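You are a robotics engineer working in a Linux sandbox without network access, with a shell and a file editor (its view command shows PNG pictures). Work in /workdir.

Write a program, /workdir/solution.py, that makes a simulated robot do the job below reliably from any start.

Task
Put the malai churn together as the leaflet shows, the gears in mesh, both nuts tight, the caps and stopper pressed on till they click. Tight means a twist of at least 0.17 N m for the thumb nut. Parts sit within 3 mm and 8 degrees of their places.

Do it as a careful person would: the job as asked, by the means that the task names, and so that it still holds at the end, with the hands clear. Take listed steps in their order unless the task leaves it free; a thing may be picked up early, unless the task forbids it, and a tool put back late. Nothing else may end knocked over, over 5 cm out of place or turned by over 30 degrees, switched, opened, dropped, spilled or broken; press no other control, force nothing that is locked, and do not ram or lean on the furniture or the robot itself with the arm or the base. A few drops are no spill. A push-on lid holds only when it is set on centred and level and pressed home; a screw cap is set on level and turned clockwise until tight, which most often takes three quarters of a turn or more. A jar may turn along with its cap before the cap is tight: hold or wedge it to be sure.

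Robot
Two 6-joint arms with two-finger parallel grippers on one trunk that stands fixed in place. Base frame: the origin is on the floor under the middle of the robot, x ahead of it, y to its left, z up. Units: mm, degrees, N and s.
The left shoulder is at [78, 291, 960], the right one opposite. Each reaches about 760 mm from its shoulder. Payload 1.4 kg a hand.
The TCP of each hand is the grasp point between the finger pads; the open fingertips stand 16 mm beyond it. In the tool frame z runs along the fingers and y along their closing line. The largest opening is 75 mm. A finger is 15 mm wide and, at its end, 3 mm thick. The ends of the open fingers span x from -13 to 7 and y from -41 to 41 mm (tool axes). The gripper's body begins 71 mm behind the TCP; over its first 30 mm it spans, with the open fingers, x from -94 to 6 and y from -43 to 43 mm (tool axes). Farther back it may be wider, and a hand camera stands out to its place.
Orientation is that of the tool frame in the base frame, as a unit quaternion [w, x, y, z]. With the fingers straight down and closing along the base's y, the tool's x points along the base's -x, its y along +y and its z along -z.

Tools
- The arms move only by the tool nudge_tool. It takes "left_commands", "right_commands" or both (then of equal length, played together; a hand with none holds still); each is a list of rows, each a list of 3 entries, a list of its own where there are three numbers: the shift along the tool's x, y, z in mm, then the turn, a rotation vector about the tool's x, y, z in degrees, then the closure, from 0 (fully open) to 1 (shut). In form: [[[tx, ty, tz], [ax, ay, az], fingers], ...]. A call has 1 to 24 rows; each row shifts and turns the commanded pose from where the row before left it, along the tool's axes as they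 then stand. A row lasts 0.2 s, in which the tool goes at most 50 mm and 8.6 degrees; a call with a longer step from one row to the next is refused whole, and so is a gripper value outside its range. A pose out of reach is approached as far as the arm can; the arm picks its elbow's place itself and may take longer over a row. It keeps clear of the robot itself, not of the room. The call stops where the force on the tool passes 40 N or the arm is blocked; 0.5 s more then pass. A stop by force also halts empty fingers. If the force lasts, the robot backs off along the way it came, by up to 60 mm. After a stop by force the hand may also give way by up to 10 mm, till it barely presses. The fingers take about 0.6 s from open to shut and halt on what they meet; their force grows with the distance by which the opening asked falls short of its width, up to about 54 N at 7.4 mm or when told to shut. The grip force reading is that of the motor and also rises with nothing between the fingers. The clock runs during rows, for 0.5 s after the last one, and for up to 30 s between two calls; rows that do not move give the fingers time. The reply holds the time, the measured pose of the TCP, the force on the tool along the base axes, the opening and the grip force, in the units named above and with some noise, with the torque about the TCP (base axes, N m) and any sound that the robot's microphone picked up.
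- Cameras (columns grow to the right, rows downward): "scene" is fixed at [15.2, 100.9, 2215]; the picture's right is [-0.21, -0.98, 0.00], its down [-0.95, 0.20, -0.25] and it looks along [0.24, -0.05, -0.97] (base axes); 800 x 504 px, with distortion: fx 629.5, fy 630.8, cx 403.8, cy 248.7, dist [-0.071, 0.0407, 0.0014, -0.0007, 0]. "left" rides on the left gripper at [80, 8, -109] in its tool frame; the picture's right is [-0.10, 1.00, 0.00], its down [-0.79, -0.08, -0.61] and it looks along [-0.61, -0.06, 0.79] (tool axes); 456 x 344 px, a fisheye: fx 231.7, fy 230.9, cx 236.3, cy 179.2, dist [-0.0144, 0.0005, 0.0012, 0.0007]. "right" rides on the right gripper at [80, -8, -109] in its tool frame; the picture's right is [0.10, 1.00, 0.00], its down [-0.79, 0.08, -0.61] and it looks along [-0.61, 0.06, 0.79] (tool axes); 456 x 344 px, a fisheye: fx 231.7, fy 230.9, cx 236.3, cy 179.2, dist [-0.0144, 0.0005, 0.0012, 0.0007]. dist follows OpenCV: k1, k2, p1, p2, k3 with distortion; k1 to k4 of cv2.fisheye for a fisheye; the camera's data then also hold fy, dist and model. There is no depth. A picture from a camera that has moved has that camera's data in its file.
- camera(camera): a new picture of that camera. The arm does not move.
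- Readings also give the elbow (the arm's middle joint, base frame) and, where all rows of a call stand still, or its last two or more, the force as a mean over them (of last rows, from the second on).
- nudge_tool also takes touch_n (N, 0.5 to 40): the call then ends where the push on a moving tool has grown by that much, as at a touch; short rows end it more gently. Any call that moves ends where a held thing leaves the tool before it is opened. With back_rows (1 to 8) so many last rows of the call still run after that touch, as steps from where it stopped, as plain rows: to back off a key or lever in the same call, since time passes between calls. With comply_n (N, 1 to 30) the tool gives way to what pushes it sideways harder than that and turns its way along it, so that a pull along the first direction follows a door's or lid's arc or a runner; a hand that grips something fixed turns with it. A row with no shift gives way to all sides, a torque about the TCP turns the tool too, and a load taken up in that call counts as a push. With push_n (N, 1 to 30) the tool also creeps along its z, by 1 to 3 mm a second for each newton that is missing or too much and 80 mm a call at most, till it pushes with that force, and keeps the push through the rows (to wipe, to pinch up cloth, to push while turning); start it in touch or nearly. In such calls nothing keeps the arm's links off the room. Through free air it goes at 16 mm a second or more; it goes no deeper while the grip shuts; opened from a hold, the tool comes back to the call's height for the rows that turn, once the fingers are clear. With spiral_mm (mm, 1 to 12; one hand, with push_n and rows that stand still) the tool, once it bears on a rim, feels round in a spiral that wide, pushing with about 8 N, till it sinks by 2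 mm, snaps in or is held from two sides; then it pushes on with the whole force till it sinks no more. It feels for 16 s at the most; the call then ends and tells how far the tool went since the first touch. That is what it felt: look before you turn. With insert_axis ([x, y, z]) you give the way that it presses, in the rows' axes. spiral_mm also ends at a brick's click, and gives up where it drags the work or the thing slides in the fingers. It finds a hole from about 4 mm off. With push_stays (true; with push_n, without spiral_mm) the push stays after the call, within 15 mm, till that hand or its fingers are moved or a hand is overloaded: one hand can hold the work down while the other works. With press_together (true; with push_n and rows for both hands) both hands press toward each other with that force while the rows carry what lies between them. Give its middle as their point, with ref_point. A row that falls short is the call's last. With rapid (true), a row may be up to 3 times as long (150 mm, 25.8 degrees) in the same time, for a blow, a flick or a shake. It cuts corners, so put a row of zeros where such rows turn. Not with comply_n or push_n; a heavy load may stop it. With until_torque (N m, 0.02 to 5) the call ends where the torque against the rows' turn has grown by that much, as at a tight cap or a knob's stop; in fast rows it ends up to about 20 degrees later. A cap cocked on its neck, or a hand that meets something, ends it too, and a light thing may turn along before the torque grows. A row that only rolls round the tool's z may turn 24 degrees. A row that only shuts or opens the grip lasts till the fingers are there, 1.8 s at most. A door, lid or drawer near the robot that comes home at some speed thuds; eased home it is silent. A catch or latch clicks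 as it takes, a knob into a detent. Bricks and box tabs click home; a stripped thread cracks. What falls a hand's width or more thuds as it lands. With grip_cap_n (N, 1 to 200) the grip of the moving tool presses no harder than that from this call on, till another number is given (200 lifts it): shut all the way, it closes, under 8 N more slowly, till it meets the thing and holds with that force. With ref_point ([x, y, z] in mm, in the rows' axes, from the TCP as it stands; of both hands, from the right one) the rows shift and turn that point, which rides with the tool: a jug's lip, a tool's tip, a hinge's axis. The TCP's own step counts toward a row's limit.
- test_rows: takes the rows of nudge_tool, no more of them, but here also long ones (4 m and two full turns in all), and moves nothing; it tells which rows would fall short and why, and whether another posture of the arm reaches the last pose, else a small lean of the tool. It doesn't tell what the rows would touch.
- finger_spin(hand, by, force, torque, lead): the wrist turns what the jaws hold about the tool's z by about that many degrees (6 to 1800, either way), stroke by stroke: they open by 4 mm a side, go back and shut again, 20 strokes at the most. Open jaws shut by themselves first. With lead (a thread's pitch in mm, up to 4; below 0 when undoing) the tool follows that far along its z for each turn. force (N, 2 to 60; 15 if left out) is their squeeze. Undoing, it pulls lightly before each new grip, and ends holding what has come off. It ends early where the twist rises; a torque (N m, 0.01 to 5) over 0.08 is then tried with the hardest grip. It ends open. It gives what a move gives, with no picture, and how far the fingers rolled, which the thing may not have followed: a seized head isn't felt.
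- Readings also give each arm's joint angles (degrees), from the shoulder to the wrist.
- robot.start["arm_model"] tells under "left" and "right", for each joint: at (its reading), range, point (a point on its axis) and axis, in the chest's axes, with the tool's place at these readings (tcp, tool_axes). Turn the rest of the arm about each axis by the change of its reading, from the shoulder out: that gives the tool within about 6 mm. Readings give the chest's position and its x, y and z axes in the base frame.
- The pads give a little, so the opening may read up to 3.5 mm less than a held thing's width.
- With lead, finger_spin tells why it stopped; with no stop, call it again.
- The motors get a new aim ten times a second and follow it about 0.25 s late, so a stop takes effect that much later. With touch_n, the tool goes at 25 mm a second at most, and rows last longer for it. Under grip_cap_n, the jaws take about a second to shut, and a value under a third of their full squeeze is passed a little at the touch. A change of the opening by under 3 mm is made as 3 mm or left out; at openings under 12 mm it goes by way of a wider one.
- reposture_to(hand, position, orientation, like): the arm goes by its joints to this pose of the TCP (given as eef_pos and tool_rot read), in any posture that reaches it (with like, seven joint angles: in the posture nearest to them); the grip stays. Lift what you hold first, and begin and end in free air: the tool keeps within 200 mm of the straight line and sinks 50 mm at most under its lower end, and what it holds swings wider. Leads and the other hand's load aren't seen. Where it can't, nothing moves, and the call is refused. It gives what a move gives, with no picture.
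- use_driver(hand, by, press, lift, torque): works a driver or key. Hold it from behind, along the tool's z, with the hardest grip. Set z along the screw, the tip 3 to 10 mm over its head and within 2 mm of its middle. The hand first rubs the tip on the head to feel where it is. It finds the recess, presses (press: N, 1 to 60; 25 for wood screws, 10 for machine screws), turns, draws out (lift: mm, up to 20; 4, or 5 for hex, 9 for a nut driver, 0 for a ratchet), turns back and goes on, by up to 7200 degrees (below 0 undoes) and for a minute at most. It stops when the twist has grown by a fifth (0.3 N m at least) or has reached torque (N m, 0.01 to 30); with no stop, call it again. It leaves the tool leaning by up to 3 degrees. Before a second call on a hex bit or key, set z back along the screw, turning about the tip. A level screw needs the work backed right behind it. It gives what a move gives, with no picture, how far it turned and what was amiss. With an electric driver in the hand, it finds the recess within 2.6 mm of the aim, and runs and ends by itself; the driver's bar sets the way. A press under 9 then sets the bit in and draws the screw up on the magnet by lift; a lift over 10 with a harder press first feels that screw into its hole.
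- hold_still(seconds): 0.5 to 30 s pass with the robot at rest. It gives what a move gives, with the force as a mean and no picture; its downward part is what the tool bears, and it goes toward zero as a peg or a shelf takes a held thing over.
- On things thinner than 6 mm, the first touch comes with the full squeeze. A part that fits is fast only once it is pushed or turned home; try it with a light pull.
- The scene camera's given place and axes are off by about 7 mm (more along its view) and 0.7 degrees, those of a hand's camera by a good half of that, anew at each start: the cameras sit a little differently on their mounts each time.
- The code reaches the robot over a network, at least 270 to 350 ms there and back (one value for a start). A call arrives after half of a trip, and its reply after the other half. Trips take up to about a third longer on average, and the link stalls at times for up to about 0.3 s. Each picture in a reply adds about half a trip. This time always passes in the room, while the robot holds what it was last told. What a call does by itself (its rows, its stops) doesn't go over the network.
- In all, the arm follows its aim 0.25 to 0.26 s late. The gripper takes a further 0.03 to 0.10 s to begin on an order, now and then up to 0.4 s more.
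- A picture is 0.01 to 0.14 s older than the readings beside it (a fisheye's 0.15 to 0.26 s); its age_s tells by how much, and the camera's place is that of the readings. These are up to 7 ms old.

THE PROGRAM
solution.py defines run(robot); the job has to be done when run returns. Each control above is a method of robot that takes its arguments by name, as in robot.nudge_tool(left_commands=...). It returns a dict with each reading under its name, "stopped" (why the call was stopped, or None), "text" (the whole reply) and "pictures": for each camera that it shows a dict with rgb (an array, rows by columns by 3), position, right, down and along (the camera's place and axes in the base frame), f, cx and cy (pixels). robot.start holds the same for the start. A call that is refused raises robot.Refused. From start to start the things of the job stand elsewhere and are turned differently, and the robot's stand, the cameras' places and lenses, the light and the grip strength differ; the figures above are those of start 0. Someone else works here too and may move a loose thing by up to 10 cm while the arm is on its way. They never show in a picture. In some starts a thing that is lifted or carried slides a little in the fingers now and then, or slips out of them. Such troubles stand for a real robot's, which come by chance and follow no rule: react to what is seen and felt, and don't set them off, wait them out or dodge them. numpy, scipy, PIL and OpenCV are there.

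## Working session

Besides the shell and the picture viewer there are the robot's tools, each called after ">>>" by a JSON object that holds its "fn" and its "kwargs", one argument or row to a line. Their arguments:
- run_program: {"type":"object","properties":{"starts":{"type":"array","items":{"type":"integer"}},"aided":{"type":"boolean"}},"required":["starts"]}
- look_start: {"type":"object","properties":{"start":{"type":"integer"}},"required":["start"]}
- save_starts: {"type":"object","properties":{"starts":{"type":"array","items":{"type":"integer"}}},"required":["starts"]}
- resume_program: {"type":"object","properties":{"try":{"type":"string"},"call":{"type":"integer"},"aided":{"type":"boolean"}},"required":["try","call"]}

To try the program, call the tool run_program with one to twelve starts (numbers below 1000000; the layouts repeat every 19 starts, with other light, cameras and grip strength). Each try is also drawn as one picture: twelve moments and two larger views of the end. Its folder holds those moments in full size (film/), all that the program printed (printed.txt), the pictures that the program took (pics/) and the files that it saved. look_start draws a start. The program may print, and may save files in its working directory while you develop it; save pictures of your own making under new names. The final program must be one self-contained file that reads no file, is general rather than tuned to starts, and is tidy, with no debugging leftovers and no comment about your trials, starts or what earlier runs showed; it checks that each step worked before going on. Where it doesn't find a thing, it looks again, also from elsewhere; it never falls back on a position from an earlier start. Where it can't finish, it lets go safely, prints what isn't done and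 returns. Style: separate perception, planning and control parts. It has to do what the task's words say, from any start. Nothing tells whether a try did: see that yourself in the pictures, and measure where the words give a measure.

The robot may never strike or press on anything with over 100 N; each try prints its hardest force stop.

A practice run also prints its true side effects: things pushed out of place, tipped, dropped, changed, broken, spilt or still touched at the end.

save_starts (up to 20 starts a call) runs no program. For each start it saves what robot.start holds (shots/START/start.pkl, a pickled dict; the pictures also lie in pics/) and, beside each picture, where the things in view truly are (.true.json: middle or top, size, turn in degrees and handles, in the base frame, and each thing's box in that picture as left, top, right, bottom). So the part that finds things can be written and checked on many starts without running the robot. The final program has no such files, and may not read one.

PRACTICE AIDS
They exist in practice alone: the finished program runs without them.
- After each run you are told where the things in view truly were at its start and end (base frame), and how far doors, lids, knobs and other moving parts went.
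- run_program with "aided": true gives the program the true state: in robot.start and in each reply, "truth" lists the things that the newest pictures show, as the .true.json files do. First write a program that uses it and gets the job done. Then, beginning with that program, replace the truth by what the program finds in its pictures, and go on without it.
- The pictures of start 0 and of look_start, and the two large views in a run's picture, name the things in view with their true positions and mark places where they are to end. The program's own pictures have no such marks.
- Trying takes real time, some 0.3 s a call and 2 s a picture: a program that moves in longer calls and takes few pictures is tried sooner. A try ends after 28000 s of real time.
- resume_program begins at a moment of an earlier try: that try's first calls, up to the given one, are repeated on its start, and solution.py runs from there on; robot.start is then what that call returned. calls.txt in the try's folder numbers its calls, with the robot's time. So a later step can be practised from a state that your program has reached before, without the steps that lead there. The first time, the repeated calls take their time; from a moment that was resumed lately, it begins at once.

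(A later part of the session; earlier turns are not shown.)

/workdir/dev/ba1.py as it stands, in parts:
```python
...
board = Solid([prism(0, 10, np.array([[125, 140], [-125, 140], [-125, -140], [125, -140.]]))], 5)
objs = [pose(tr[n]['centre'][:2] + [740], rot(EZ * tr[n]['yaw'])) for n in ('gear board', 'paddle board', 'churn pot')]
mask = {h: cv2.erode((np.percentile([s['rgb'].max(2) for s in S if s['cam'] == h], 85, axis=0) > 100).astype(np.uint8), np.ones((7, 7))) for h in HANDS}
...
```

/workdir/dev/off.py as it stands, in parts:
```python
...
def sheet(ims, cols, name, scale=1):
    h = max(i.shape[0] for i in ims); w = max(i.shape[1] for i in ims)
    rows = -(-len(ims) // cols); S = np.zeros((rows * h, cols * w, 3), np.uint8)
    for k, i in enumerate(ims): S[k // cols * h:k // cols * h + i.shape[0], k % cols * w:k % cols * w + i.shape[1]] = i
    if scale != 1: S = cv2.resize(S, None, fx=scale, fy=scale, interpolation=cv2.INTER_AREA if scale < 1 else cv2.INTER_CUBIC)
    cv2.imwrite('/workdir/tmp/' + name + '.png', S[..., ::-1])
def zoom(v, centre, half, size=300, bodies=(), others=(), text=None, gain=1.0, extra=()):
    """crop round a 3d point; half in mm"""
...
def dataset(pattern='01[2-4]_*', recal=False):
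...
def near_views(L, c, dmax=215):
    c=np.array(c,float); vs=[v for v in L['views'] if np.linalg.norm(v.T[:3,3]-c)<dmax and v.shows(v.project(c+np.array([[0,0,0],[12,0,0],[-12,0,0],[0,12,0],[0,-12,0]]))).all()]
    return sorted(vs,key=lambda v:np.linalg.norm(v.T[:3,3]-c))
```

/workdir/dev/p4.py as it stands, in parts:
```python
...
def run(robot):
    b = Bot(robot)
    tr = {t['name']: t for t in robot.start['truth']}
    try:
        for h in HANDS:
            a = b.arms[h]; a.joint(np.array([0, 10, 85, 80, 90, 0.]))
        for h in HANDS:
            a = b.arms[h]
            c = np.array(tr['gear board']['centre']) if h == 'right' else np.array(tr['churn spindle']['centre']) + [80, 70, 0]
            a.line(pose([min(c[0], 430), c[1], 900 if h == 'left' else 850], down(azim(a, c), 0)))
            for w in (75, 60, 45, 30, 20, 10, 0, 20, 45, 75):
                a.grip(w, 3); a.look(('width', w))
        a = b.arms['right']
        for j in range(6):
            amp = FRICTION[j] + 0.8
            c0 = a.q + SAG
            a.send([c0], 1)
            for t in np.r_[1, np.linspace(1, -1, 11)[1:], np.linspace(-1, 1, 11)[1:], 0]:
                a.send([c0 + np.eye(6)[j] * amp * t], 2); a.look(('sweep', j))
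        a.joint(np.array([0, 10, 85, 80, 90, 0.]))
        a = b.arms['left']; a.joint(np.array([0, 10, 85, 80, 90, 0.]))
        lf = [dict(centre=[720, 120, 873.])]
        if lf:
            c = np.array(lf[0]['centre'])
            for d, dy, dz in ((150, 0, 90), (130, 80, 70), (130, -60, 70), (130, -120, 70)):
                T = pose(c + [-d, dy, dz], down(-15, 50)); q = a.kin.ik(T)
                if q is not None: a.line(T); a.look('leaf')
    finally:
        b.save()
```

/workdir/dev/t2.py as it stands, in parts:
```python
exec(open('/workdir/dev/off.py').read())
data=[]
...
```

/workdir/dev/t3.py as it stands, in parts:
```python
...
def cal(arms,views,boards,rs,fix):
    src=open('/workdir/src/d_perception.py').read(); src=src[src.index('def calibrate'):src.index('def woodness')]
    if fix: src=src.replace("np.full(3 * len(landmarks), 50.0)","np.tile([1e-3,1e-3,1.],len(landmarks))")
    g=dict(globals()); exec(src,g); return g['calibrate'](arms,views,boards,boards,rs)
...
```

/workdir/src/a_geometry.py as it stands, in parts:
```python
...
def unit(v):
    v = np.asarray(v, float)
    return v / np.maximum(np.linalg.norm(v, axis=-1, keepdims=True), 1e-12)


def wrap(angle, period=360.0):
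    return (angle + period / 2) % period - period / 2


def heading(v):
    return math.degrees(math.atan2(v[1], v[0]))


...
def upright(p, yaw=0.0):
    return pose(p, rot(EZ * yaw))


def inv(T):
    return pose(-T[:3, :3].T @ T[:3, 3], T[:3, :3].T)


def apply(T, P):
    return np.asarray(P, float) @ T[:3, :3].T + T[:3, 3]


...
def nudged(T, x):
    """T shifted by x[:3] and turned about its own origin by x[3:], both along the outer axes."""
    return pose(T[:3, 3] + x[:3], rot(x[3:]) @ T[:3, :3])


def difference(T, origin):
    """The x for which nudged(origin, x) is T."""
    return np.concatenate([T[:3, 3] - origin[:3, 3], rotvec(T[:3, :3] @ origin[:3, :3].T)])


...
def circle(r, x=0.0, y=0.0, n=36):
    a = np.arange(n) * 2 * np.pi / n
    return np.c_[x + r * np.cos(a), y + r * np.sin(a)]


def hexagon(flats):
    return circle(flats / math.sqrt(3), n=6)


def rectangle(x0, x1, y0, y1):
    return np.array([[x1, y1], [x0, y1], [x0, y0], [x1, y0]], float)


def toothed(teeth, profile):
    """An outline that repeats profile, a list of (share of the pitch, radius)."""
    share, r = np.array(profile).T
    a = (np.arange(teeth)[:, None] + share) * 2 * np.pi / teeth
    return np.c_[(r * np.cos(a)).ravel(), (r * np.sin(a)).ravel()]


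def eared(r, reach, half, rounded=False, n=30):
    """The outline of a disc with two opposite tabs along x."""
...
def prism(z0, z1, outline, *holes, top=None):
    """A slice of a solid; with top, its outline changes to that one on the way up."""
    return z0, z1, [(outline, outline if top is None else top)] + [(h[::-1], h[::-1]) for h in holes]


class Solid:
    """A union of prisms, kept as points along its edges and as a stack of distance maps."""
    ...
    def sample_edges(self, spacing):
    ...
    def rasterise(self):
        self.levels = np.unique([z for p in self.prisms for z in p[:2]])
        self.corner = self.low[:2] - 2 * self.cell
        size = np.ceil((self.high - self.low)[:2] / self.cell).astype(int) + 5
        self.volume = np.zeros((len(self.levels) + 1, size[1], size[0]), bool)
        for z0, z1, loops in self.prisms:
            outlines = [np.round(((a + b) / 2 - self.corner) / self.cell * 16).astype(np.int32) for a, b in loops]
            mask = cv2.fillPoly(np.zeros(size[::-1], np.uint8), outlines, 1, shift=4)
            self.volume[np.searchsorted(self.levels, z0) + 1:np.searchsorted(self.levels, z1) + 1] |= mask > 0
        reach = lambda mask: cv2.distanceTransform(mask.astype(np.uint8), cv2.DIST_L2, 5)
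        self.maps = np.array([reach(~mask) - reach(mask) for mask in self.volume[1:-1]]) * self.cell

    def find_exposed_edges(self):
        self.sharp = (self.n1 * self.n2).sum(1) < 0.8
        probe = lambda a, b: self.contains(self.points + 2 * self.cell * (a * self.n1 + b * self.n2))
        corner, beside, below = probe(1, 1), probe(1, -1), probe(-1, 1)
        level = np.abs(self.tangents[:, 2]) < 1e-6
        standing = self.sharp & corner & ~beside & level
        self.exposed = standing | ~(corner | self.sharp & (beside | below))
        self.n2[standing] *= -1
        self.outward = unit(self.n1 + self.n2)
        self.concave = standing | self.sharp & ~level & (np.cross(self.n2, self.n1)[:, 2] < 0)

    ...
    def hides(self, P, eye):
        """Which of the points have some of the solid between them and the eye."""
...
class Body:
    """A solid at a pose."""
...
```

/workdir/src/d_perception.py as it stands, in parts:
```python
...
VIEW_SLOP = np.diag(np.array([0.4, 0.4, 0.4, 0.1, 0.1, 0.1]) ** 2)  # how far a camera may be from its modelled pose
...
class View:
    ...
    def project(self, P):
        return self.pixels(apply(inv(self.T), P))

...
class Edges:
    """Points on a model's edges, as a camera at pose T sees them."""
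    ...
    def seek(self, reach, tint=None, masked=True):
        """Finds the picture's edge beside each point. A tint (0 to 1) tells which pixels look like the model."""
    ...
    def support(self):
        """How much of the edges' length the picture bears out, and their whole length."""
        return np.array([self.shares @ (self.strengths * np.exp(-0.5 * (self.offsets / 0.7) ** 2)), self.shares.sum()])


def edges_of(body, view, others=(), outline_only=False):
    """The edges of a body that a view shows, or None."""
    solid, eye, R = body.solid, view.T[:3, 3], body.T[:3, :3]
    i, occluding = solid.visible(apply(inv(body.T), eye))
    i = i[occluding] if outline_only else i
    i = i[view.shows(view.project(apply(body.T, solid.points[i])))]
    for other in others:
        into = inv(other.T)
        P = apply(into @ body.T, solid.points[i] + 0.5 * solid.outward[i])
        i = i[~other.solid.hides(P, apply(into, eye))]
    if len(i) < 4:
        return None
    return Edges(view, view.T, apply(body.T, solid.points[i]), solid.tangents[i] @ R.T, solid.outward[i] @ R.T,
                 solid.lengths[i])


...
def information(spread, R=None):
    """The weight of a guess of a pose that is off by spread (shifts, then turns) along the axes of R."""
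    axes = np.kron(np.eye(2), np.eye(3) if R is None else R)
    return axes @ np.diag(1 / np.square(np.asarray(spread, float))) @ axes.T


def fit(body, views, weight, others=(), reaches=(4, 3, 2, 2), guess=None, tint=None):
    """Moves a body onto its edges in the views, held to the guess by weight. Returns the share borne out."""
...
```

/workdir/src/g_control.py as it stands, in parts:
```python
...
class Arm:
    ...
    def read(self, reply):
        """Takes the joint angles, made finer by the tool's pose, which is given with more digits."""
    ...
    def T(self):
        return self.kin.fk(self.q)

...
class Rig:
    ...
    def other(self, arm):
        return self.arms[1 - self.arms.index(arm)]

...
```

View /workdir/tmp/a.png

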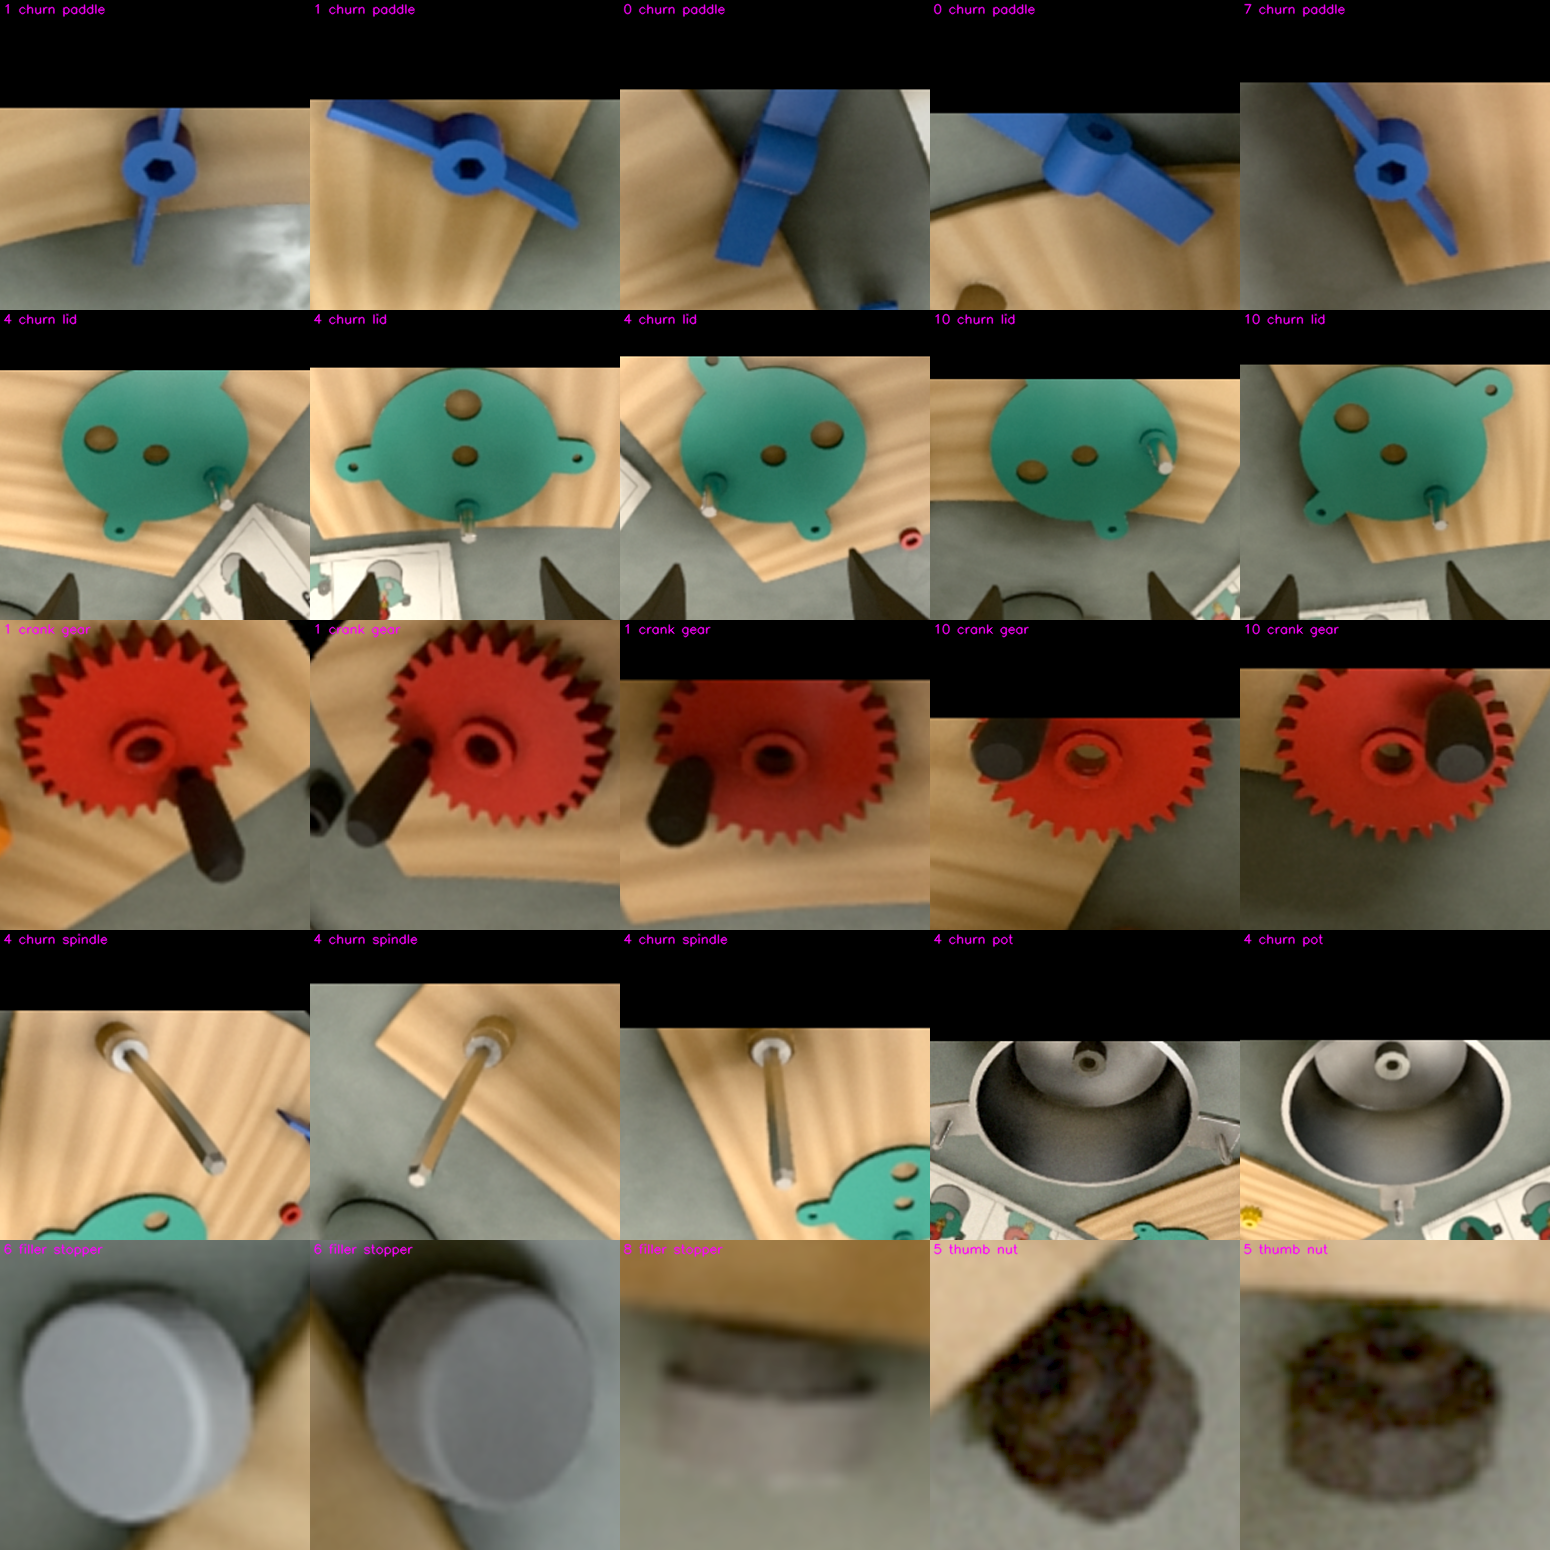

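```bash
cd /workdir && cat > dev/shapes.py <<'EOF'
exec(open('/workdir/dev/off.py').read())
import types
def N(d): return types.SimpleNamespace(**d)
def gear(n,tip,mid,root,a,b,c): return toothed(n,[(-c,root),(-b,mid),(-a,tip),(a,tip),(b,mid),(c,root)])
SH={
'paddle spacer':(dict(ro=10,ri=5.5,h=8),lambda p:[prism(0,p.h,circle(p.ro),circle(p.ri))]),
'brass bush':(dict(rs=8,zs=6,ro=12,h=14,ri=5.2),lambda p:[prism(0,p.zs,circle(p.rs),circle(p.ri)),prism(p.zs,p.h,circle(p.ro),circle(p.ri))]),
'small gear':(dict(tip=14,mid=11.7,root=9.3,a=.07,b=.2,c=.3,zt=10,rh=9.2,h=18,fl=8.6),lambda p:[prism(0,p.zt,gear(10,p.tip,p.mid,p.root,p.a,p.b,p.c),hexagon(p.fl)),prism(p.zt,p.h,circle(p.rh),hexagon(p.fl))]),
'thrust ring':(dict(ro=11.5,ri=5.2,h=4),lambda p:[prism(0,p.h,circle(p.ro),circle(p.ri))]),
'axle cap':(dict(ro=9,ri=5,zb=11,zc=12.5,rt=6.5,h=15),lambda p:[prism(0,p.zb,circle(p.ro),circle(p.ri)),prism(p.zb,p.zc,circle(p.ro)),prism(p.zc,p.h,circle(p.ro),top=circle(p.rt))]),
'spindle cap':(dict(ro=8,ri=5.2,zb=11,zc=12.5,rt=5.7,h=15),lambda p:[prism(0,p.zb,circle(p.ro),circle(p.ri)),prism(p.zb,p.zc,circle(p.ro)),prism(p.zc,p.h,circle(p.ro),top=circle(p.rt))]),
'filler stopper':(dict(rs=10.5,zs=7,ro=13.5,h=15.5),lambda p:[prism(0,p.zs,circle(p.rs)),prism(p.zs,p.h,circle(p.ro))]),
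'thumb nut':(dict(rs=7,zs=4,ro=12.1,h=15,ri=3),lambda p:[prism(0,p.zs,circle(p.rs),circle(p.ri)),prism(p.zs,p.h,circle(p.ro),circle(p.ri))]),
'churn paddle':(dict(ro=11,h=18,L=45,t=2,z0=1,z1=17,fl=8.6),lambda p:[prism(0,p.h,circle(p.ro),hexagon(p.fl)),prism(p.z0,p.z1,rectangle(8,p.L,-p.t,p.t)),prism(p.z0,p.z1,rectangle(-p.L,-8,-p.t,p.t))]),
'churn lid':(dict(r=59,t=4,reach=86,half=11.5,re=3.5,xe=74,rc=8.3,rf=10.7,yf=33,ya=42,rb=9,zb=10,ra=4,zc=35,rt=3,h=37),lambda p:[prism(0,p.t,eared(p.r,p.reach,p.half,True),circle(p.re,p.xe,n=16),circle(p.re,-p.xe,n=16),circle(p.rc),circle(p.rf,0,-p.yf)),prism(p.t,p.zb,circle(p.rb,0,p.ya)),prism(p.zb,p.zc,circle(p.ra,0,p.ya,n=24)),prism(p.zc,p.h,circle(p.ra,0,p.ya,n=24),top=circle(p.rt,0,p.ya,n=24))]),
'crank gear':(dict(tip=33,mid=30.5,root=28,a=.1,b=.22,c=.32,zt=10,rh=8.5,zh=14,ri=4.5,xh=22,rk=6,zk=39,rt=4,h=42),lambda p:[prism(0,p.zt,gear(26,p.tip,p.mid,p.root,p.a,p.b,p.c),circle(p.ri)),prism(p.zt,p.zh,circle(p.rh),circle(p.ri)),prism(p.zt,p.zk,circle(p.rk,p.xh,n=24)),prism(p.zk,p.h,circle(p.rk,p.xh,n=24),top=circle(p.rt,p.xh,n=24))]),
'churn spindle':(dict(rp=4,z0=19,z1=23,rc=9,fl=8,zc=117,ft=5.5,h=120),lambda p:[prism(0,p.z0,circle(p.rp,n=24)),prism(p.z0,p.z1,circle(p.rc)),prism(p.z1,p.zc,hexagon(p.fl)),prism(p.zc,p.h,hexagon(p.fl),top=hexagon(p.ft))]),
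'churn pot':(dict(R=57,zf=4,ro=58.5,ri=55,h=87,zl=83,reach=85,half=11,rs=2.8,xs=74,top=104,rk=11,rb=4.3,zk=26),lambda p:[prism(0,p.zf,circle(p.R,n=72)),prism(p.zf,p.zl,circle(p.R,n=72),circle(p.ri,n=72)),prism(p.zl,p.h,eared(p.ro,p.reach,p.half),circle(p.ri,n=72)),prism(p.h,p.top,circle(p.rs,p.xs,n=16)),prism(p.h,p.top,circle(p.rs,-p.xs,n=16)),prism(p.zf,p.zk,circle(p.rk),circle(p.rb,n=24))]),
}
PFILE='/workdir/tmp/shapes.json'
P={k:dict(v[0]) for k,v in SH.items()}
if os.path.exists(PFILE):
    for k,v in json.load(open(PFILE)).items(): P[k].update({a:b for a,b in v.items() if a in P[k]})
def solid(name,p=None): return Solid(*SH[name][1](N(p or P[name])),spacing=2.0 if name in('churn pot','churn lid') else 1.2,cell=.4 if name in('churn pot','churn lid') else .25)
def pts(name,p):
    s=Solid.__new__(Solid); s.prisms=SH[name][1](N(p)); s.sample_edges(2.0 if name in('churn pot','churn lid') else 1.2); return s.points
def shape_fit(name,insts,fixed=(),reaches=(3,3,2,2,2,2),sig=1.0):
    """insts: list of dict(body, views, weight, guess, others)"""
    p0=dict(P[name]); keys=[k for k in p0 if k not in fixed]; sg=np.array([.03 if k in 'abc' else sig for k in keys])
    for reach in reaches:
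        p=P[name]; S=solid(name); dP=[]
        for k in keys:
            for eps in (1e-5,-1e-5):
                q=pts(name,{**p,k:p[k]+eps})
                if q.shape==S.points.shape: dP.append((q-S.points)/eps); break
        dP=np.array(dP); m=len(keys); H=np.diag(1/sg**2); b=-H@np.array([p[k]-p0[k] for k in keys]); sup=np.zeros(2); keep=[]
        for I in insts:
            B=I['body']; B.solid=S; R=B.T[:3,:3]
            Hi=np.zeros((6+m,6+m)); bi=np.zeros(6+m); Hi[:6,:6]=I['weight']; bi[:6]=-I['weight']@difference(B.T,I['guess']); si=np.array([0,1.])
            for v in I['views']:
                e=edges_of(B,v,I['others'])
                if e is None: continue
                e.seek(reach); idx=e.index
                A6=np.c_[e.gain,np.radians(np.cross(e.points-B.T[:3,3],e.gain))]
                A=np.c_[A6,np.einsum('kni,ni->nk',dP[:,idx],e.gain@R),A6]
                Hv=(A.T*e.weights)@A; bv=(A.T*e.weights)@e.offsets; Hv[-6:,-6:]+=np.linalg.inv(VIEW_SLOP)
                G=np.linalg.solve(Hv[-6:,-6:],Hv[-6:,:-6]).T
                Hi+=Hv[:-6,:-6]-G@Hv[-6:,:-6]; bi+=bv[:-6]-G@bv[-6:]; si+=e.support()
            I['score']=si[0]/si[1]; sup+=si
            G=np.linalg.solve(Hi[:6,:6],Hi[:6,6:]).T; H+=Hi[6:,6:]-G@Hi[:6,6:]; b+=bi[6:]-G@bi[:6]; keep.append((Hi,bi))
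        x=np.linalg.solve(H,b)
        for k,d in zip(keys,x): p[k]=float(p[k]+d)
        for I,(Hi,bi) in zip(insts,keep): I['body'].T=nudged(I['body'].T,np.linalg.solve(Hi[:6,:6],bi[:6]-Hi[:6,6:]@x))
    sd=np.sqrt(np.diag(np.linalg.inv(H)))
    print(name,len(insts),'support %.2f'%(sup[0]/sup[1]),' '.join(f'{k}={P[name][k]:.2f}'+('?' if s>.3*g else '') for k,s,g in zip(keys,sd,sg)))
    json.dump(P,open(PFILE,'w'))
EOF
python3 - <<'EOF'
p='/workdir/src/d_perception.py'; s=open(p).read()
s=s.replace('''    return Edges(view, view.T, apply(body.T, solid.points[i]), solid.tangents[i] @ R.T, solid.outward[i] @ R.T,
                 solid.lengths[i])
''','''    edges = Edges(view, view.T, apply(body.T, solid.points[i]), solid.tangents[i] @ R.T, solid.outward[i] @ R.T,
                  solid.lengths[i])
    edges.index = i
    return edges
''')
open(p,'w').write(s)
EOF
cat > dev/s1.py <<'EOF'
exec(open('/workdir/dev/shapes.py').read())
D=dataset(); OUT={}
for name in (sys.argv[1:] or SH):
    S=solid(name); insts=[]; big=S.radius>50
    yaws={'small gear':range(0,180,6),'churn paddle':[0],'churn lid':[0,180],'crank gear':range(0,360,90),'churn spindle':range(0,60,10),'churn pot':[0]}.get(name,[0])
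    for L in D:
        for t in L['parts']:
            if t['name']!=name or t.get('tilt',0)>1: continue
            c=np.array(t['centre']); z=750 if t['foot_top_z'][0]>745 else 740
            vs=near_views(L,c,330 if big else 230)[:6]
            if len(vs)<2: continue
            W=information([3,3,.4,.3,.3,20]); best=[]
            for y in yaws:
                G=upright([c[0],c[1],z],t['yaw']+y); B=Body(name,S,G); s=fit(B,vs,W,L['boards'],(5,3,3,2,2) if len(yaws)<9 else (3,2,2)); best.append((s,y,B))
            s,y,B=max(best,key=lambda b:b[0])
            print(L['n'],'%.2f'%s,y,(B.T[:2,3]-c[:2]).round(1),round(wrap(heading(B.T[:3,0])-t['yaw'])),end=' | ')
            if s>.2: insts.append(dict(body=B,views=vs,weight=W,guess=upright([*B.T[:2,3],z],heading(B.T[:3,0])),others=L['boards']))
    print(); shape_fit(name,insts); OUT[name]=insts
ims=[]
for name,insts in OUT.items():
    for I in insts[1:3]:
        B=I['body']; v=min(I['views'],key=lambda v:np.linalg.norm(v.T[:3,3]-B.middle)+2*max(0,100-v.project(B.middle)[1]))
        ims.append(zoom(v,B.middle,B.solid.radius*1.1,260,[B],I['others'],gain=1.3))
sheet(ims,6,'a')
EOF
python3 dev/s1.py | cut -c1-420
```

```text
0 0.64 0 [-0.2 -0. ] -2 | 1 0.60 0 [-0.4 -0.1] 1 | 3 0.55 0 [ 0.5 -0.7] -1 | 4 0.65 0 [-0.4 -0.1] -14 | 2 0.55 0 [-0.3  0.3] -13 | 7 0.66 0 [-0.2 -0.6] 2 | 9 0.51 0 [0.2 0.2] -5 | 
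paddle spacer 7 support 0.62 ro=9.82 ri=5.57 h=8.13
0 0.49 0 [-0.3  0.2] -1 | 1 0.47 0 [-0.5 -0.3] -2 | 3 0.47 0 [0.7 0.2] 0 | 4 0.46 0 [ 0.3 -0.7] 2 | 10 0.47 0 [ 0.8 -0.5] -1 | 11 0.49 0 [0.3 0. ] 0 | 2 0.55 0 [ 0.2 -0.4] 1 | 6 0.06 0 [-0.4 -0.3] 3 | 7 0.44 0 [-0.4 -0.2] 0 | 9 0.52 0 [ 0.4 -1.2] -2 | 
brass bush 9 support 0.51 rs=8.38 zs=6.32 ro=11.80 h=13.96 ri=5.52
1 0.51 54 [ 0.  -1.1] 54 | 3 0.40 84 [-0.1  0.1] 88 | 4 0.60 90 [-0.4 -0.4] 90 | 10 0.62 90 [ 0.4 -1.4] 90 | 11 0.57 90 [-0.7 -0.5] 90 | 6 0.48 162 [ 0. -1.] 162 | 7 0.60 90 [-1.1 -0.6] 90 | 8 0.59 90 [-0.9 -0.3] 90 | 9 0.56 90 [-0.3 -0.8] 90 | 
small gear 9 support 0.56 tip=14.25 mid=12.74 root=9.24 a=0.04 b=0.15 c=0.35? zt=10.30 rh=9.21 h=18.30 fl=8.69
0 0.70 0 [-0.4 -0.2] -1 | 3 0.68 0 [-0.  -0.1] 1 | 4 0.62 0 [ 0.4 -0.7] 2 | 10 0.67 0 [ 0.5 -1.3] 1 | 11 0.60 0 [ 0.1 -0.2] -1 | 5 0.67 0 [ 0.1 -0.8] 1 | 6 0.72 0 [-0.1 -0.9] 3 | 7 0.72 0 [-0.5 -1.1] -3 | 8 0.68 0 [-0.6 -1. ] 2 | 9 0.67 0 [ 0.2 -1.5] -2 | 
thrust ring 10 support 0.69 ro=11.34 ri=5.54 h=4.12
0 0.56 0 [-0.7 -0. ] 2 | 3 0.55 0 [0.5 0.5] -1 | 4 0.41 0 [-0.2 -0.9] -1 | 10 0.45 0 [-0.2 -1.1] -1 | 2 0.51 0 [-0.4 -0.5] 6 | 5 0.45 0 [-0.5 -0.5] -6 | 6 0.55 0 [-0.1 -0.6] -2 | 7 0.52 0 [-0.6 -1.1] 3 | 8 0.53 0 [-0.9 -0.4] -2 | 
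axle cap 9 support 0.51 ro=9.13 ri=5.00? zb=11.00? zc=11.65 rt=6.56? h=15.05?
0 0.61 0 [-0.4 -0.2] -6 | 1 0.62 0 [-0.3 -0.6] 6 | 3 0.62 0 [-0.3 -0.2] 1 | 4 0.70 0 [-0.6 -0.9] 0 | 11 0.48 0 [-0.1  0.1] -7 | 5 0.67 0 [-0.3 -0.8] -3 | 6 0.70 0 [ 0.1 -0.9] 0 | 7 0.61 0 [-0.5 -0.7] -17 | 8 0.58 0 [-0.6  0. ] -5 | 9 0.56 0 [ 0.1 -0.6] 14 | 
spindle cap 10 support 0.61 ro=7.94 ri=5.20? zb=11.00? zc=12.02 rt=5.70? h=15.00?
0 0.43 0 [0.1 0. ] 0 | 1 0.38 0 [-0.2 -0.2] -1 | 3 0.04 0 [-0.2  0.1] 1 | 4 0.37 0 [ 0.3 -0.9] 0 | 10 0.36 0 [-0.  -0.2] -2 | 11 0.37 0 [0.2 0.7] 3 | 2 0.39 0 [-0.3 -1. ] 0 | 5 0.38 0 [ 0.3 -0.3] -2 | 7 0.31 0 [-0.5 -0.2] -4 | 9 0.40 0 [ 0.3 -0.7] 2 | 
filler stopper 9 support 0.44 rs=10.94 zs=4.92 ro=12.92 h=15.51
0 0.33 0 [-0.8  0.1] 6 | 0 0.43 0 [-1.5 -0.1] -1 | 1 0.40 0 [-1.1 -0.4] 0 | 1 0.30 0 [-0.3 -0.7] -2 | 3 0.31 0 [-1.2 -0.7] -2 | 3 0.32 0 [-0.3 -0.4] 1 | 4 0.37 0 [-0.1 -1.2] -2 | 4 0.33 0 [-0.5 -0.3] 2 | 10 0.32 0 [ 0.9 -0.6] 2 | 10 0.34 0 [-0. -1.] 4 | 11 0.36 0 [-0.9  0.3] 2 | 2 0.37 0 [-0.9 -0.4] -3 | 2 0.39 0 [-1.3 -0.6] 0 | 5 0.31 0 [-0.7  0.1] -4 | 6 0.41 0 [-0.9 -0.6] -3 | 6 0.33 0 [-0.6 -0.8] 1 | 7 0.33 0 [-1
thumb nut 22 support 0.44 rs=7.17 zs=4.34 ro=12.62 h=15.30 ri=4.06
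1 0.40 0 [-0.4  1. ] 0 | 1 0.43 0 [-0.9  0.6] 0 | 4 0.60 0 [-1.3  0.3] 0 | 10 0.61 0 [-0.5 -0.7] 0 | 11 0.53 0 [-0.5  0.5] 0 | 2 0.73 0 [-0.5  0. ] 0 | 5 0.55 0 [-0.7  0.6] 0 | 5 0.63 0 [0.1 0.3] 0 | 6 0.58 0 [ 0.6 -0.5] 0 | 7 0.56 0 [-0.  -1.5] 0 | 7 0.56 0 [-0.1 -1.1] 0 | 8 0.71 0 [-1.4 -0.6] 0 | 8 0.72 0 [-0.8 -0.5] 1 | 9 0.44 0 [ 0.1 -0.8] 0 | 9 0.49 0 [ 0.2 -0.3] -1 | 
churn paddle 15 support 0.63 ro=10.92 h=18.73 L=44.98 t=1.74 z0=0.41 z1=18.24 fl=8.77
0 0.42 0 [-0.7 -0.4] 0 | 3 0.42 0 [-0.5  0.1] 0 | 4 0.43 0 [-0.3  0.5] 0 | 10 0.42 0 [-0.5 -0.2] -1 | 11 0.47 0 [-1.8  0.1] 0 | 5 0.50 0 [-0.4 -0.2] 0 | 6 0.44 0 [-0.6 -0.1] 0 | 8 0.47 0 [-1.1  0.1] 0 | 
churn lid 8 support 0.64 r=59.29 t=6.43 reach=86.42 half=13.09 re=3.71 xe=73.27 rc=8.42 rf=10.44 yf=36.09 ya=44.00 rb=9.10 zb=11.46 ra=4.82 zc=34.07? rt=3.76 h=37.48
0 0.08 0 [0.1 0.1] 0 | 1 0.39 0 [-1.2 -0.4] 0 | 4 0.44 180 [-0.4 -0.8] -180 | 10 0.42 0 [-0.5 -0.5] 1 | 11 0.41 0 [-0.9  0.6] 0 | 2 0.43 0 [-1.1 -0.5] 0 | 5 0.41 0 [ 0.1 -0.6] 0 | 6 0.45 0 [-0.8 -1.6] 0 | 7 0.39 0 [-0.4 -1.3] 0 | 8 0.46 0 [-1.6 -0.2] 0 | 9 0.45 180 [-1.2 -1.1] 180 | 
crank gear 10 support 0.48 tip=33.63 mid=31.63 root=28.25 a=0.04 b=0.17 c=0.30 zt=9.15 rh=8.80 zh=12.84 ri=5.69 xh=22.26 rk=6.19 zk=38.31 rt=4.19? h=42.09?
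0 0.55 20 [-0.3 -0.2] 30 | 1 0.48 0 [ 0.1 -1. ] -31 | 3 0.43 30 [ 0.  -0.3] 30 | 4 0.55 10 [-0.4 -0.7] 28 | 10 0.43 40 [-0.3 -1.4] 29 | 11 0.49 10 [0.1 0.2] 29 | 2 0.55 0 [ 0.1 -0.4] -29 | 5 0.42 30 [ 0.6 -0.4] 29 | 6 0.50 40 [ 1.2 -1.2] 29 | 7 0.58 40 [-0.3 -1.3] 29 | 8 0.43 0 [-0.4 -0.1] -30 | 9 0.54 40 [ 0.5 -0.8] 29 | 
churn spindle 12 support 0.55 rp=4.47 z0=21.37 z1=25.13 rc=8.87 fl=8.10 zc=118.05 ft=5.80? h=120.31?
0 0.58 0 [-0.6 -0.8] 0 | 1 0.47 0 [ 0.3 -0.7] 0 | 3 0.50 0 [ 0.3 -0.1] 0 | 4 0.46 0 [ 0.2 -0.8] 0 | 10 0.40 0 [ 0.4 -1.1] 0 | 11 0.49 0 [ 0.6 -0.6] 0 | 2 0.50 0 [-0.1 -0.3] 0 | 5 0.53 0 [ 0.  -0.3] 0 | 6 0.54 0 [ 0.3 -1. ] 0 | 7 0.49 0 [ 0.3 -0.9] 0 | 8 0.45 0 [ 0.3 -0.6] 0 | 9 0.54 0 [ 0.  -0.9] -1 | 
churn pot 12 support 0.55 R=55.72 zf=2.34 ro=58.01 ri=54.52 h=86.22 zl=85.06 reach=83.89 half=11.13 rs=2.60 xs=73.14 top=104.32 rk=10.67 rb=4.69 zk=26.48
```

```bash
cd /workdir && sed -i "s/'small gear':range(0,180,6)/'small gear':[90]/; s/'crank gear':range(0,360,90)/'crank gear':[0,180]/; s/'churn spindle':range(0,60,10)/'churn spindle':[30]/" dev/s1.py && python3 dev/s1.py | grep support
```

```text
paddle spacer 7 support 0.62 ro=9.82 ri=5.57 h=8.13
brass bush 9 support 0.51 rs=8.35 zs=6.28 ro=11.77 h=13.96 ri=5.55
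small gear 9 support 0.58 tip=14.27 mid=13.28 root=9.07 a=0.02 b=0.12 c=0.38? zt=10.34 rh=9.21 h=18.34 fl=8.71
thrust ring 10 support 0.69 ro=11.34 ri=5.54 h=4.11
axle cap 9 support 0.51 ro=9.14 ri=5.00? zb=11.00? zc=11.61 rt=6.70? h=15.14?
spindle cap 10 support 0.61 ro=7.94 ri=5.20? zb=11.00? zc=12.02 rt=5.69? h=14.99?
filler stopper 9 support 0.43 rs=11.54 zs=4.06 ro=12.89 h=15.46
thumb nut 22 support 0.43 rs=7.33 zs=4.34 ro=12.63 h=15.29 ri=4.06
churn paddle 15 support 0.63 ro=10.92 h=18.74 L=44.98 t=1.74 z0=0.42 z1=18.25 fl=8.77
churn lid 8 support 0.64 r=59.29 t=6.46 reach=86.42 half=13.10 re=3.70 xe=73.26 rc=8.42 rf=10.43 yf=36.11 ya=44.10 rb=9.13 zb=11.59 ra=4.96 zc=34.00? rt=3.77 h=37.54
crank gear 10 support 0.48 tip=33.70 mid=31.77 root=28.25 a=0.03 b=0.17 c=0.30 zt=9.18 rh=8.81 zh=12.87 ri=5.70 xh=22.47 rk=6.34 zk=38.28 rt=4.47? h=42.22?
churn spindle 12 support 0.55 rp=4.46 z0=25.36 z1=25.36 rc=8.93 fl=8.08 zc=118.19 ft=5.80? h=120.31?
churn pot 12 support 0.56 R=54.57 zf=2.97 ro=58.07 ri=54.55 h=86.60 zl=86.64 reach=83.92 half=11.11 rs=2.48 xs=72.93 top=105.10 rk=10.66 rb=4.88 zk=27.14
```

View /workdir/tmp/a.png

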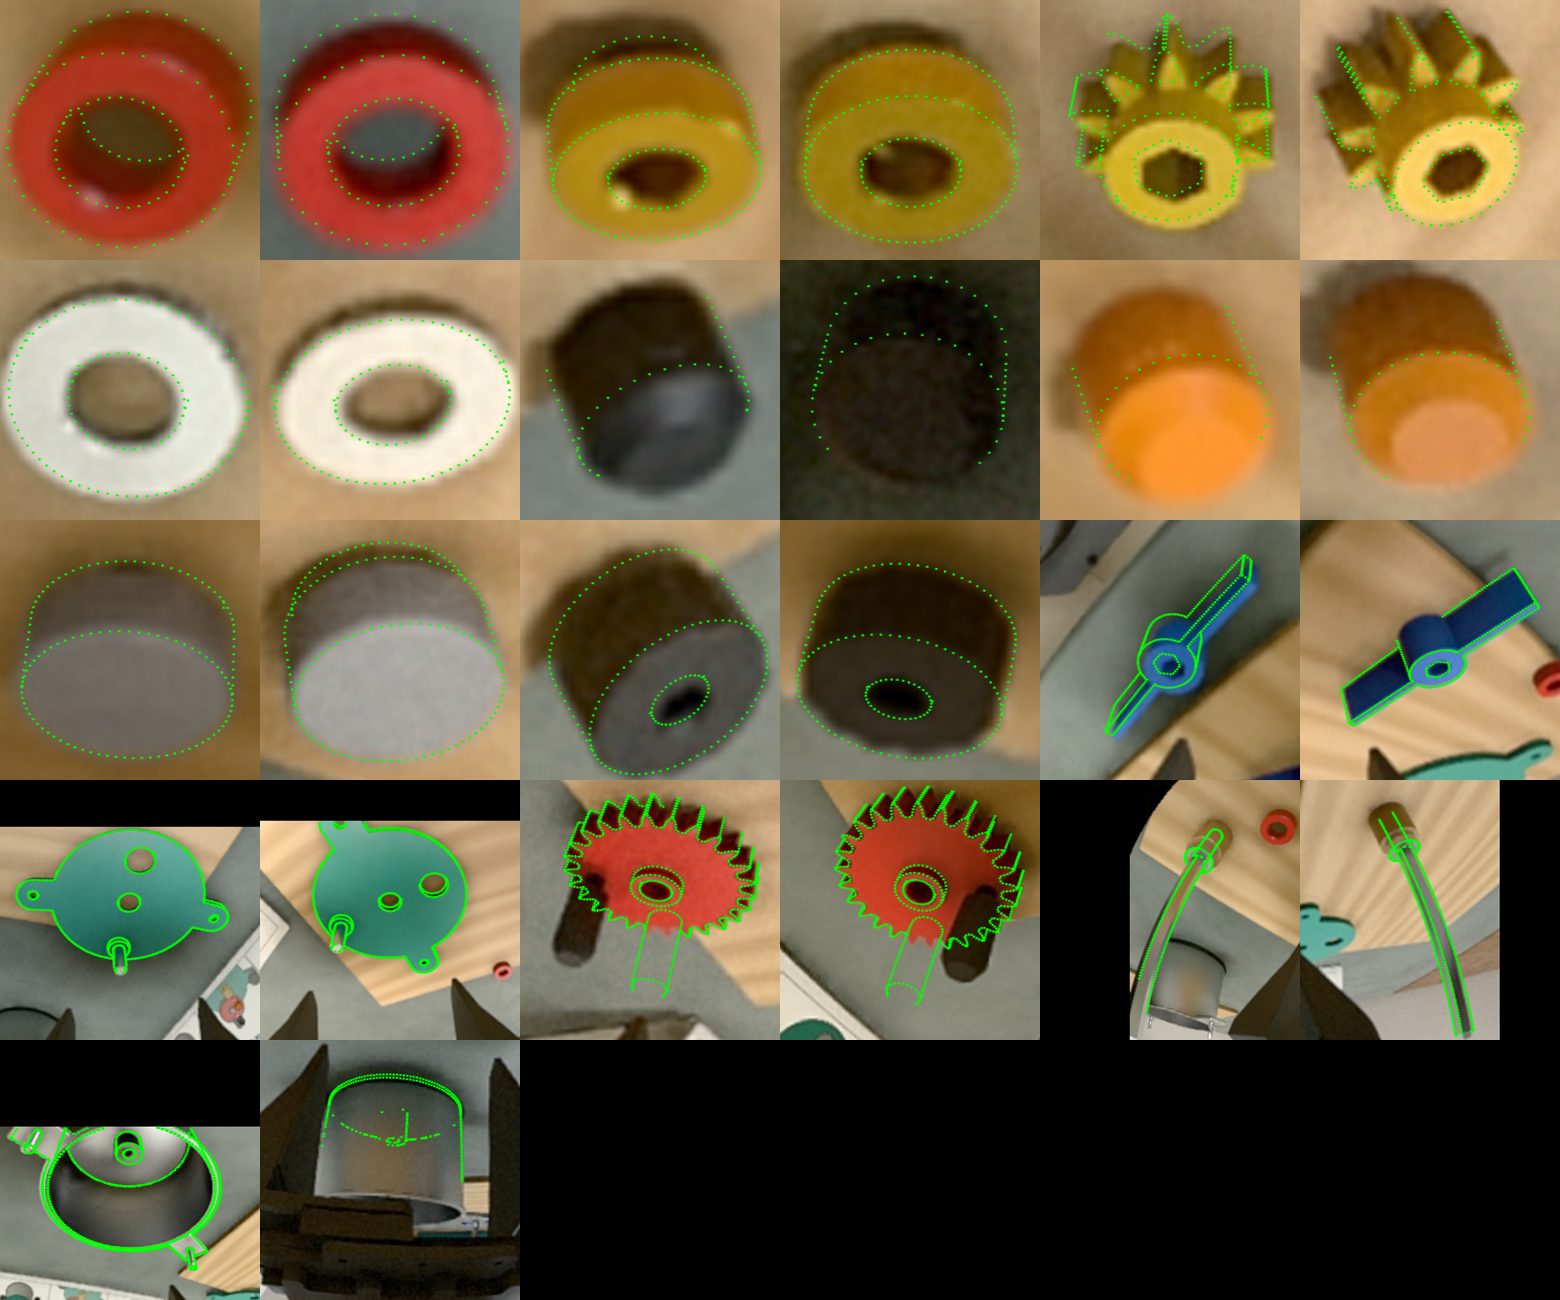

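```bash
cd /workdir && python3 - <<'EOF'
p='/workdir/src/a_geometry.py'; s=open(p).read()
s=s.replace("outlines = [np.round(((a + b) / 2 - self.corner) / self.cell * 16).astype(np.int32) for a, b in loops]","outlines = [np.round((top - self.corner) / self.cell * 16).astype(np.int32) for _, top in loops]")
s=s.replace("self.sharp = (self.n1 * self.n2).sum(1) < 0.8","self.sharp = (self.n1 * self.n2).sum(1) < 0.85")
s=s.replace('with top, its outline changes to that one on the way up','with top, its outline tapers to that one on the way up')
open(p,'w').write(s)
p='/workdir/src/d_perception.py'; s=open(p).read()
s=s.replace('''        P = apply(into @ body.T, solid.points[i] + 0.5 * solid.outward[i])
        i = i[~other.solid.hides(P, apply(into, eye))]
''','''        P, seen_from = apply(into @ body.T, solid.points[i]), apply(into, eye)
        i = i[~other.solid.hides(P + 1.8 * unit(seen_from - P), seen_from)]
''')
open(p,'w').write(s)
p='/workdir/dev/shapes.py'; s=open(p).read()
s=s.replace("prism(p.zt,p.zk,circle(p.rk,p.xh,n=24)),prism(p.zk,p.h,circle(p.rk,p.xh,n=24),top=circle(p.rt,p.xh,n=24))","prism(p.zt,p.zk,circle(p.rk,0,p.xh,n=24)),prism(p.zk,p.h,circle(p.rk,0,p.xh,n=24),top=circle(p.rt,0,p.xh,n=24))")
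s=s.replace("[prism(0,p.zf,circle(p.R,n=72)),prism(p.zf,p.zl,circle(p.R,n=72),circle(p.ri,n=72)),","[prism(0,p.zf,circle(p.R,n=72)),prism(p.zf,p.zl,circle(p.R,n=72),circle(min(p.ri,p.R-1.7),n=72)),")
s=s.replace("'churn pot':(dict(","'holder':(dict(r=11,z=19,z0=21,z1=25,rc=9,fl=8,zc=117,ft=5.5,h=120,rp=4),lambda p:[prism(0,p.z,circle(p.r)),prism(p.z,p.z0,circle(p.rp,n=24)),prism(p.z0,p.z1,circle(p.rc)),prism(p.z1,p.zc,hexagon(p.fl)),prism(p.zc,p.h,hexagon(p.fl),top=hexagon(p.ft))]),\n'churn pot':(dict(")
open(p,'w').write(s)
p='/workdir/dev/s1.py'; s=open(p).read()
s=s.replace("t['name']!=name","t['name']!=name.replace('holder','churn spindle')").replace("'churn spindle':[30]","'holder':[30]").replace("shape_fit(name,insts)","shape_fit(name,insts,FIX.get(name,()))").replace("OUT={}","OUT={}; FIX={'churn pot':['zl'],'filler stopper':['rs','zs'],'small gear':['a','c'],'holder':['rp','z0']}")
open(p,'w').write(s)
import json
P=json.load(open('tmp/shapes.json')); P['churn pot'].update(R=56.3,zl=83.5,h=86.6); P['filler stopper'].update(rs=10,zs=6); P['small gear'].update(a=.04,c=.33); del P['churn spindle']; json.dump(P,open('tmp/shapes.json','w'))
EOF
python3 dev/s1.py 'axle cap' 'spindle cap' 'filler stopper' 'thumb nut' 'crank gear' 'holder' 'churn pot' 'churn lid' 'small gear' | grep support
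```

```text
axle cap 9 support 0.47 ro=9.14 ri=5.00? zb=11.00? zc=11.61 rt=6.32 h=15.39
spindle cap 10 support 0.55 ro=7.93 ri=5.33? zb=11.00? zc=11.98 rt=5.15 h=15.49
filler stopper 9 support 0.42 ro=12.89 h=16.16
thumb nut 22 support 0.43 rs=7.95 zs=4.34 ro=12.63 h=15.29 ri=4.05
crank gear 10 support 0.54 tip=33.69 mid=31.87 root=28.23 a=0.03 b=0.16 c=0.30 zt=9.16 rh=8.82 zh=12.84 ri=5.70 xh=22.69 rk=7.40 zk=38.17 rt=5.10 h=42.34
holder 12 support 0.55 r=11.97 z=18.22 z1=24.66 rc=8.86 fl=8.09 zc=117.75 ft=5.06 h=120.74
churn pot 12 support 0.46 R=56.15 zf=-0.56 ro=58.49 ri=55.23 h=83.90 reach=84.61 half=11.54 rs=2.45 xs=73.68 top=102.41 rk=10.85 rb=4.79 zk=23.69
churn lid 8 support 0.63 r=59.29 t=6.48 reach=86.41 half=13.12 re=3.70 xe=73.25 rc=8.42 rf=10.43 yf=36.11 ya=44.14 rb=9.13 zb=11.58 ra=4.88 zc=35.55 rt=3.79 h=37.50
small gear 9 support 0.55 tip=14.25 mid=13.07 root=9.44 b=0.13 zt=10.21 rh=9.22 h=18.23 fl=8.71
```

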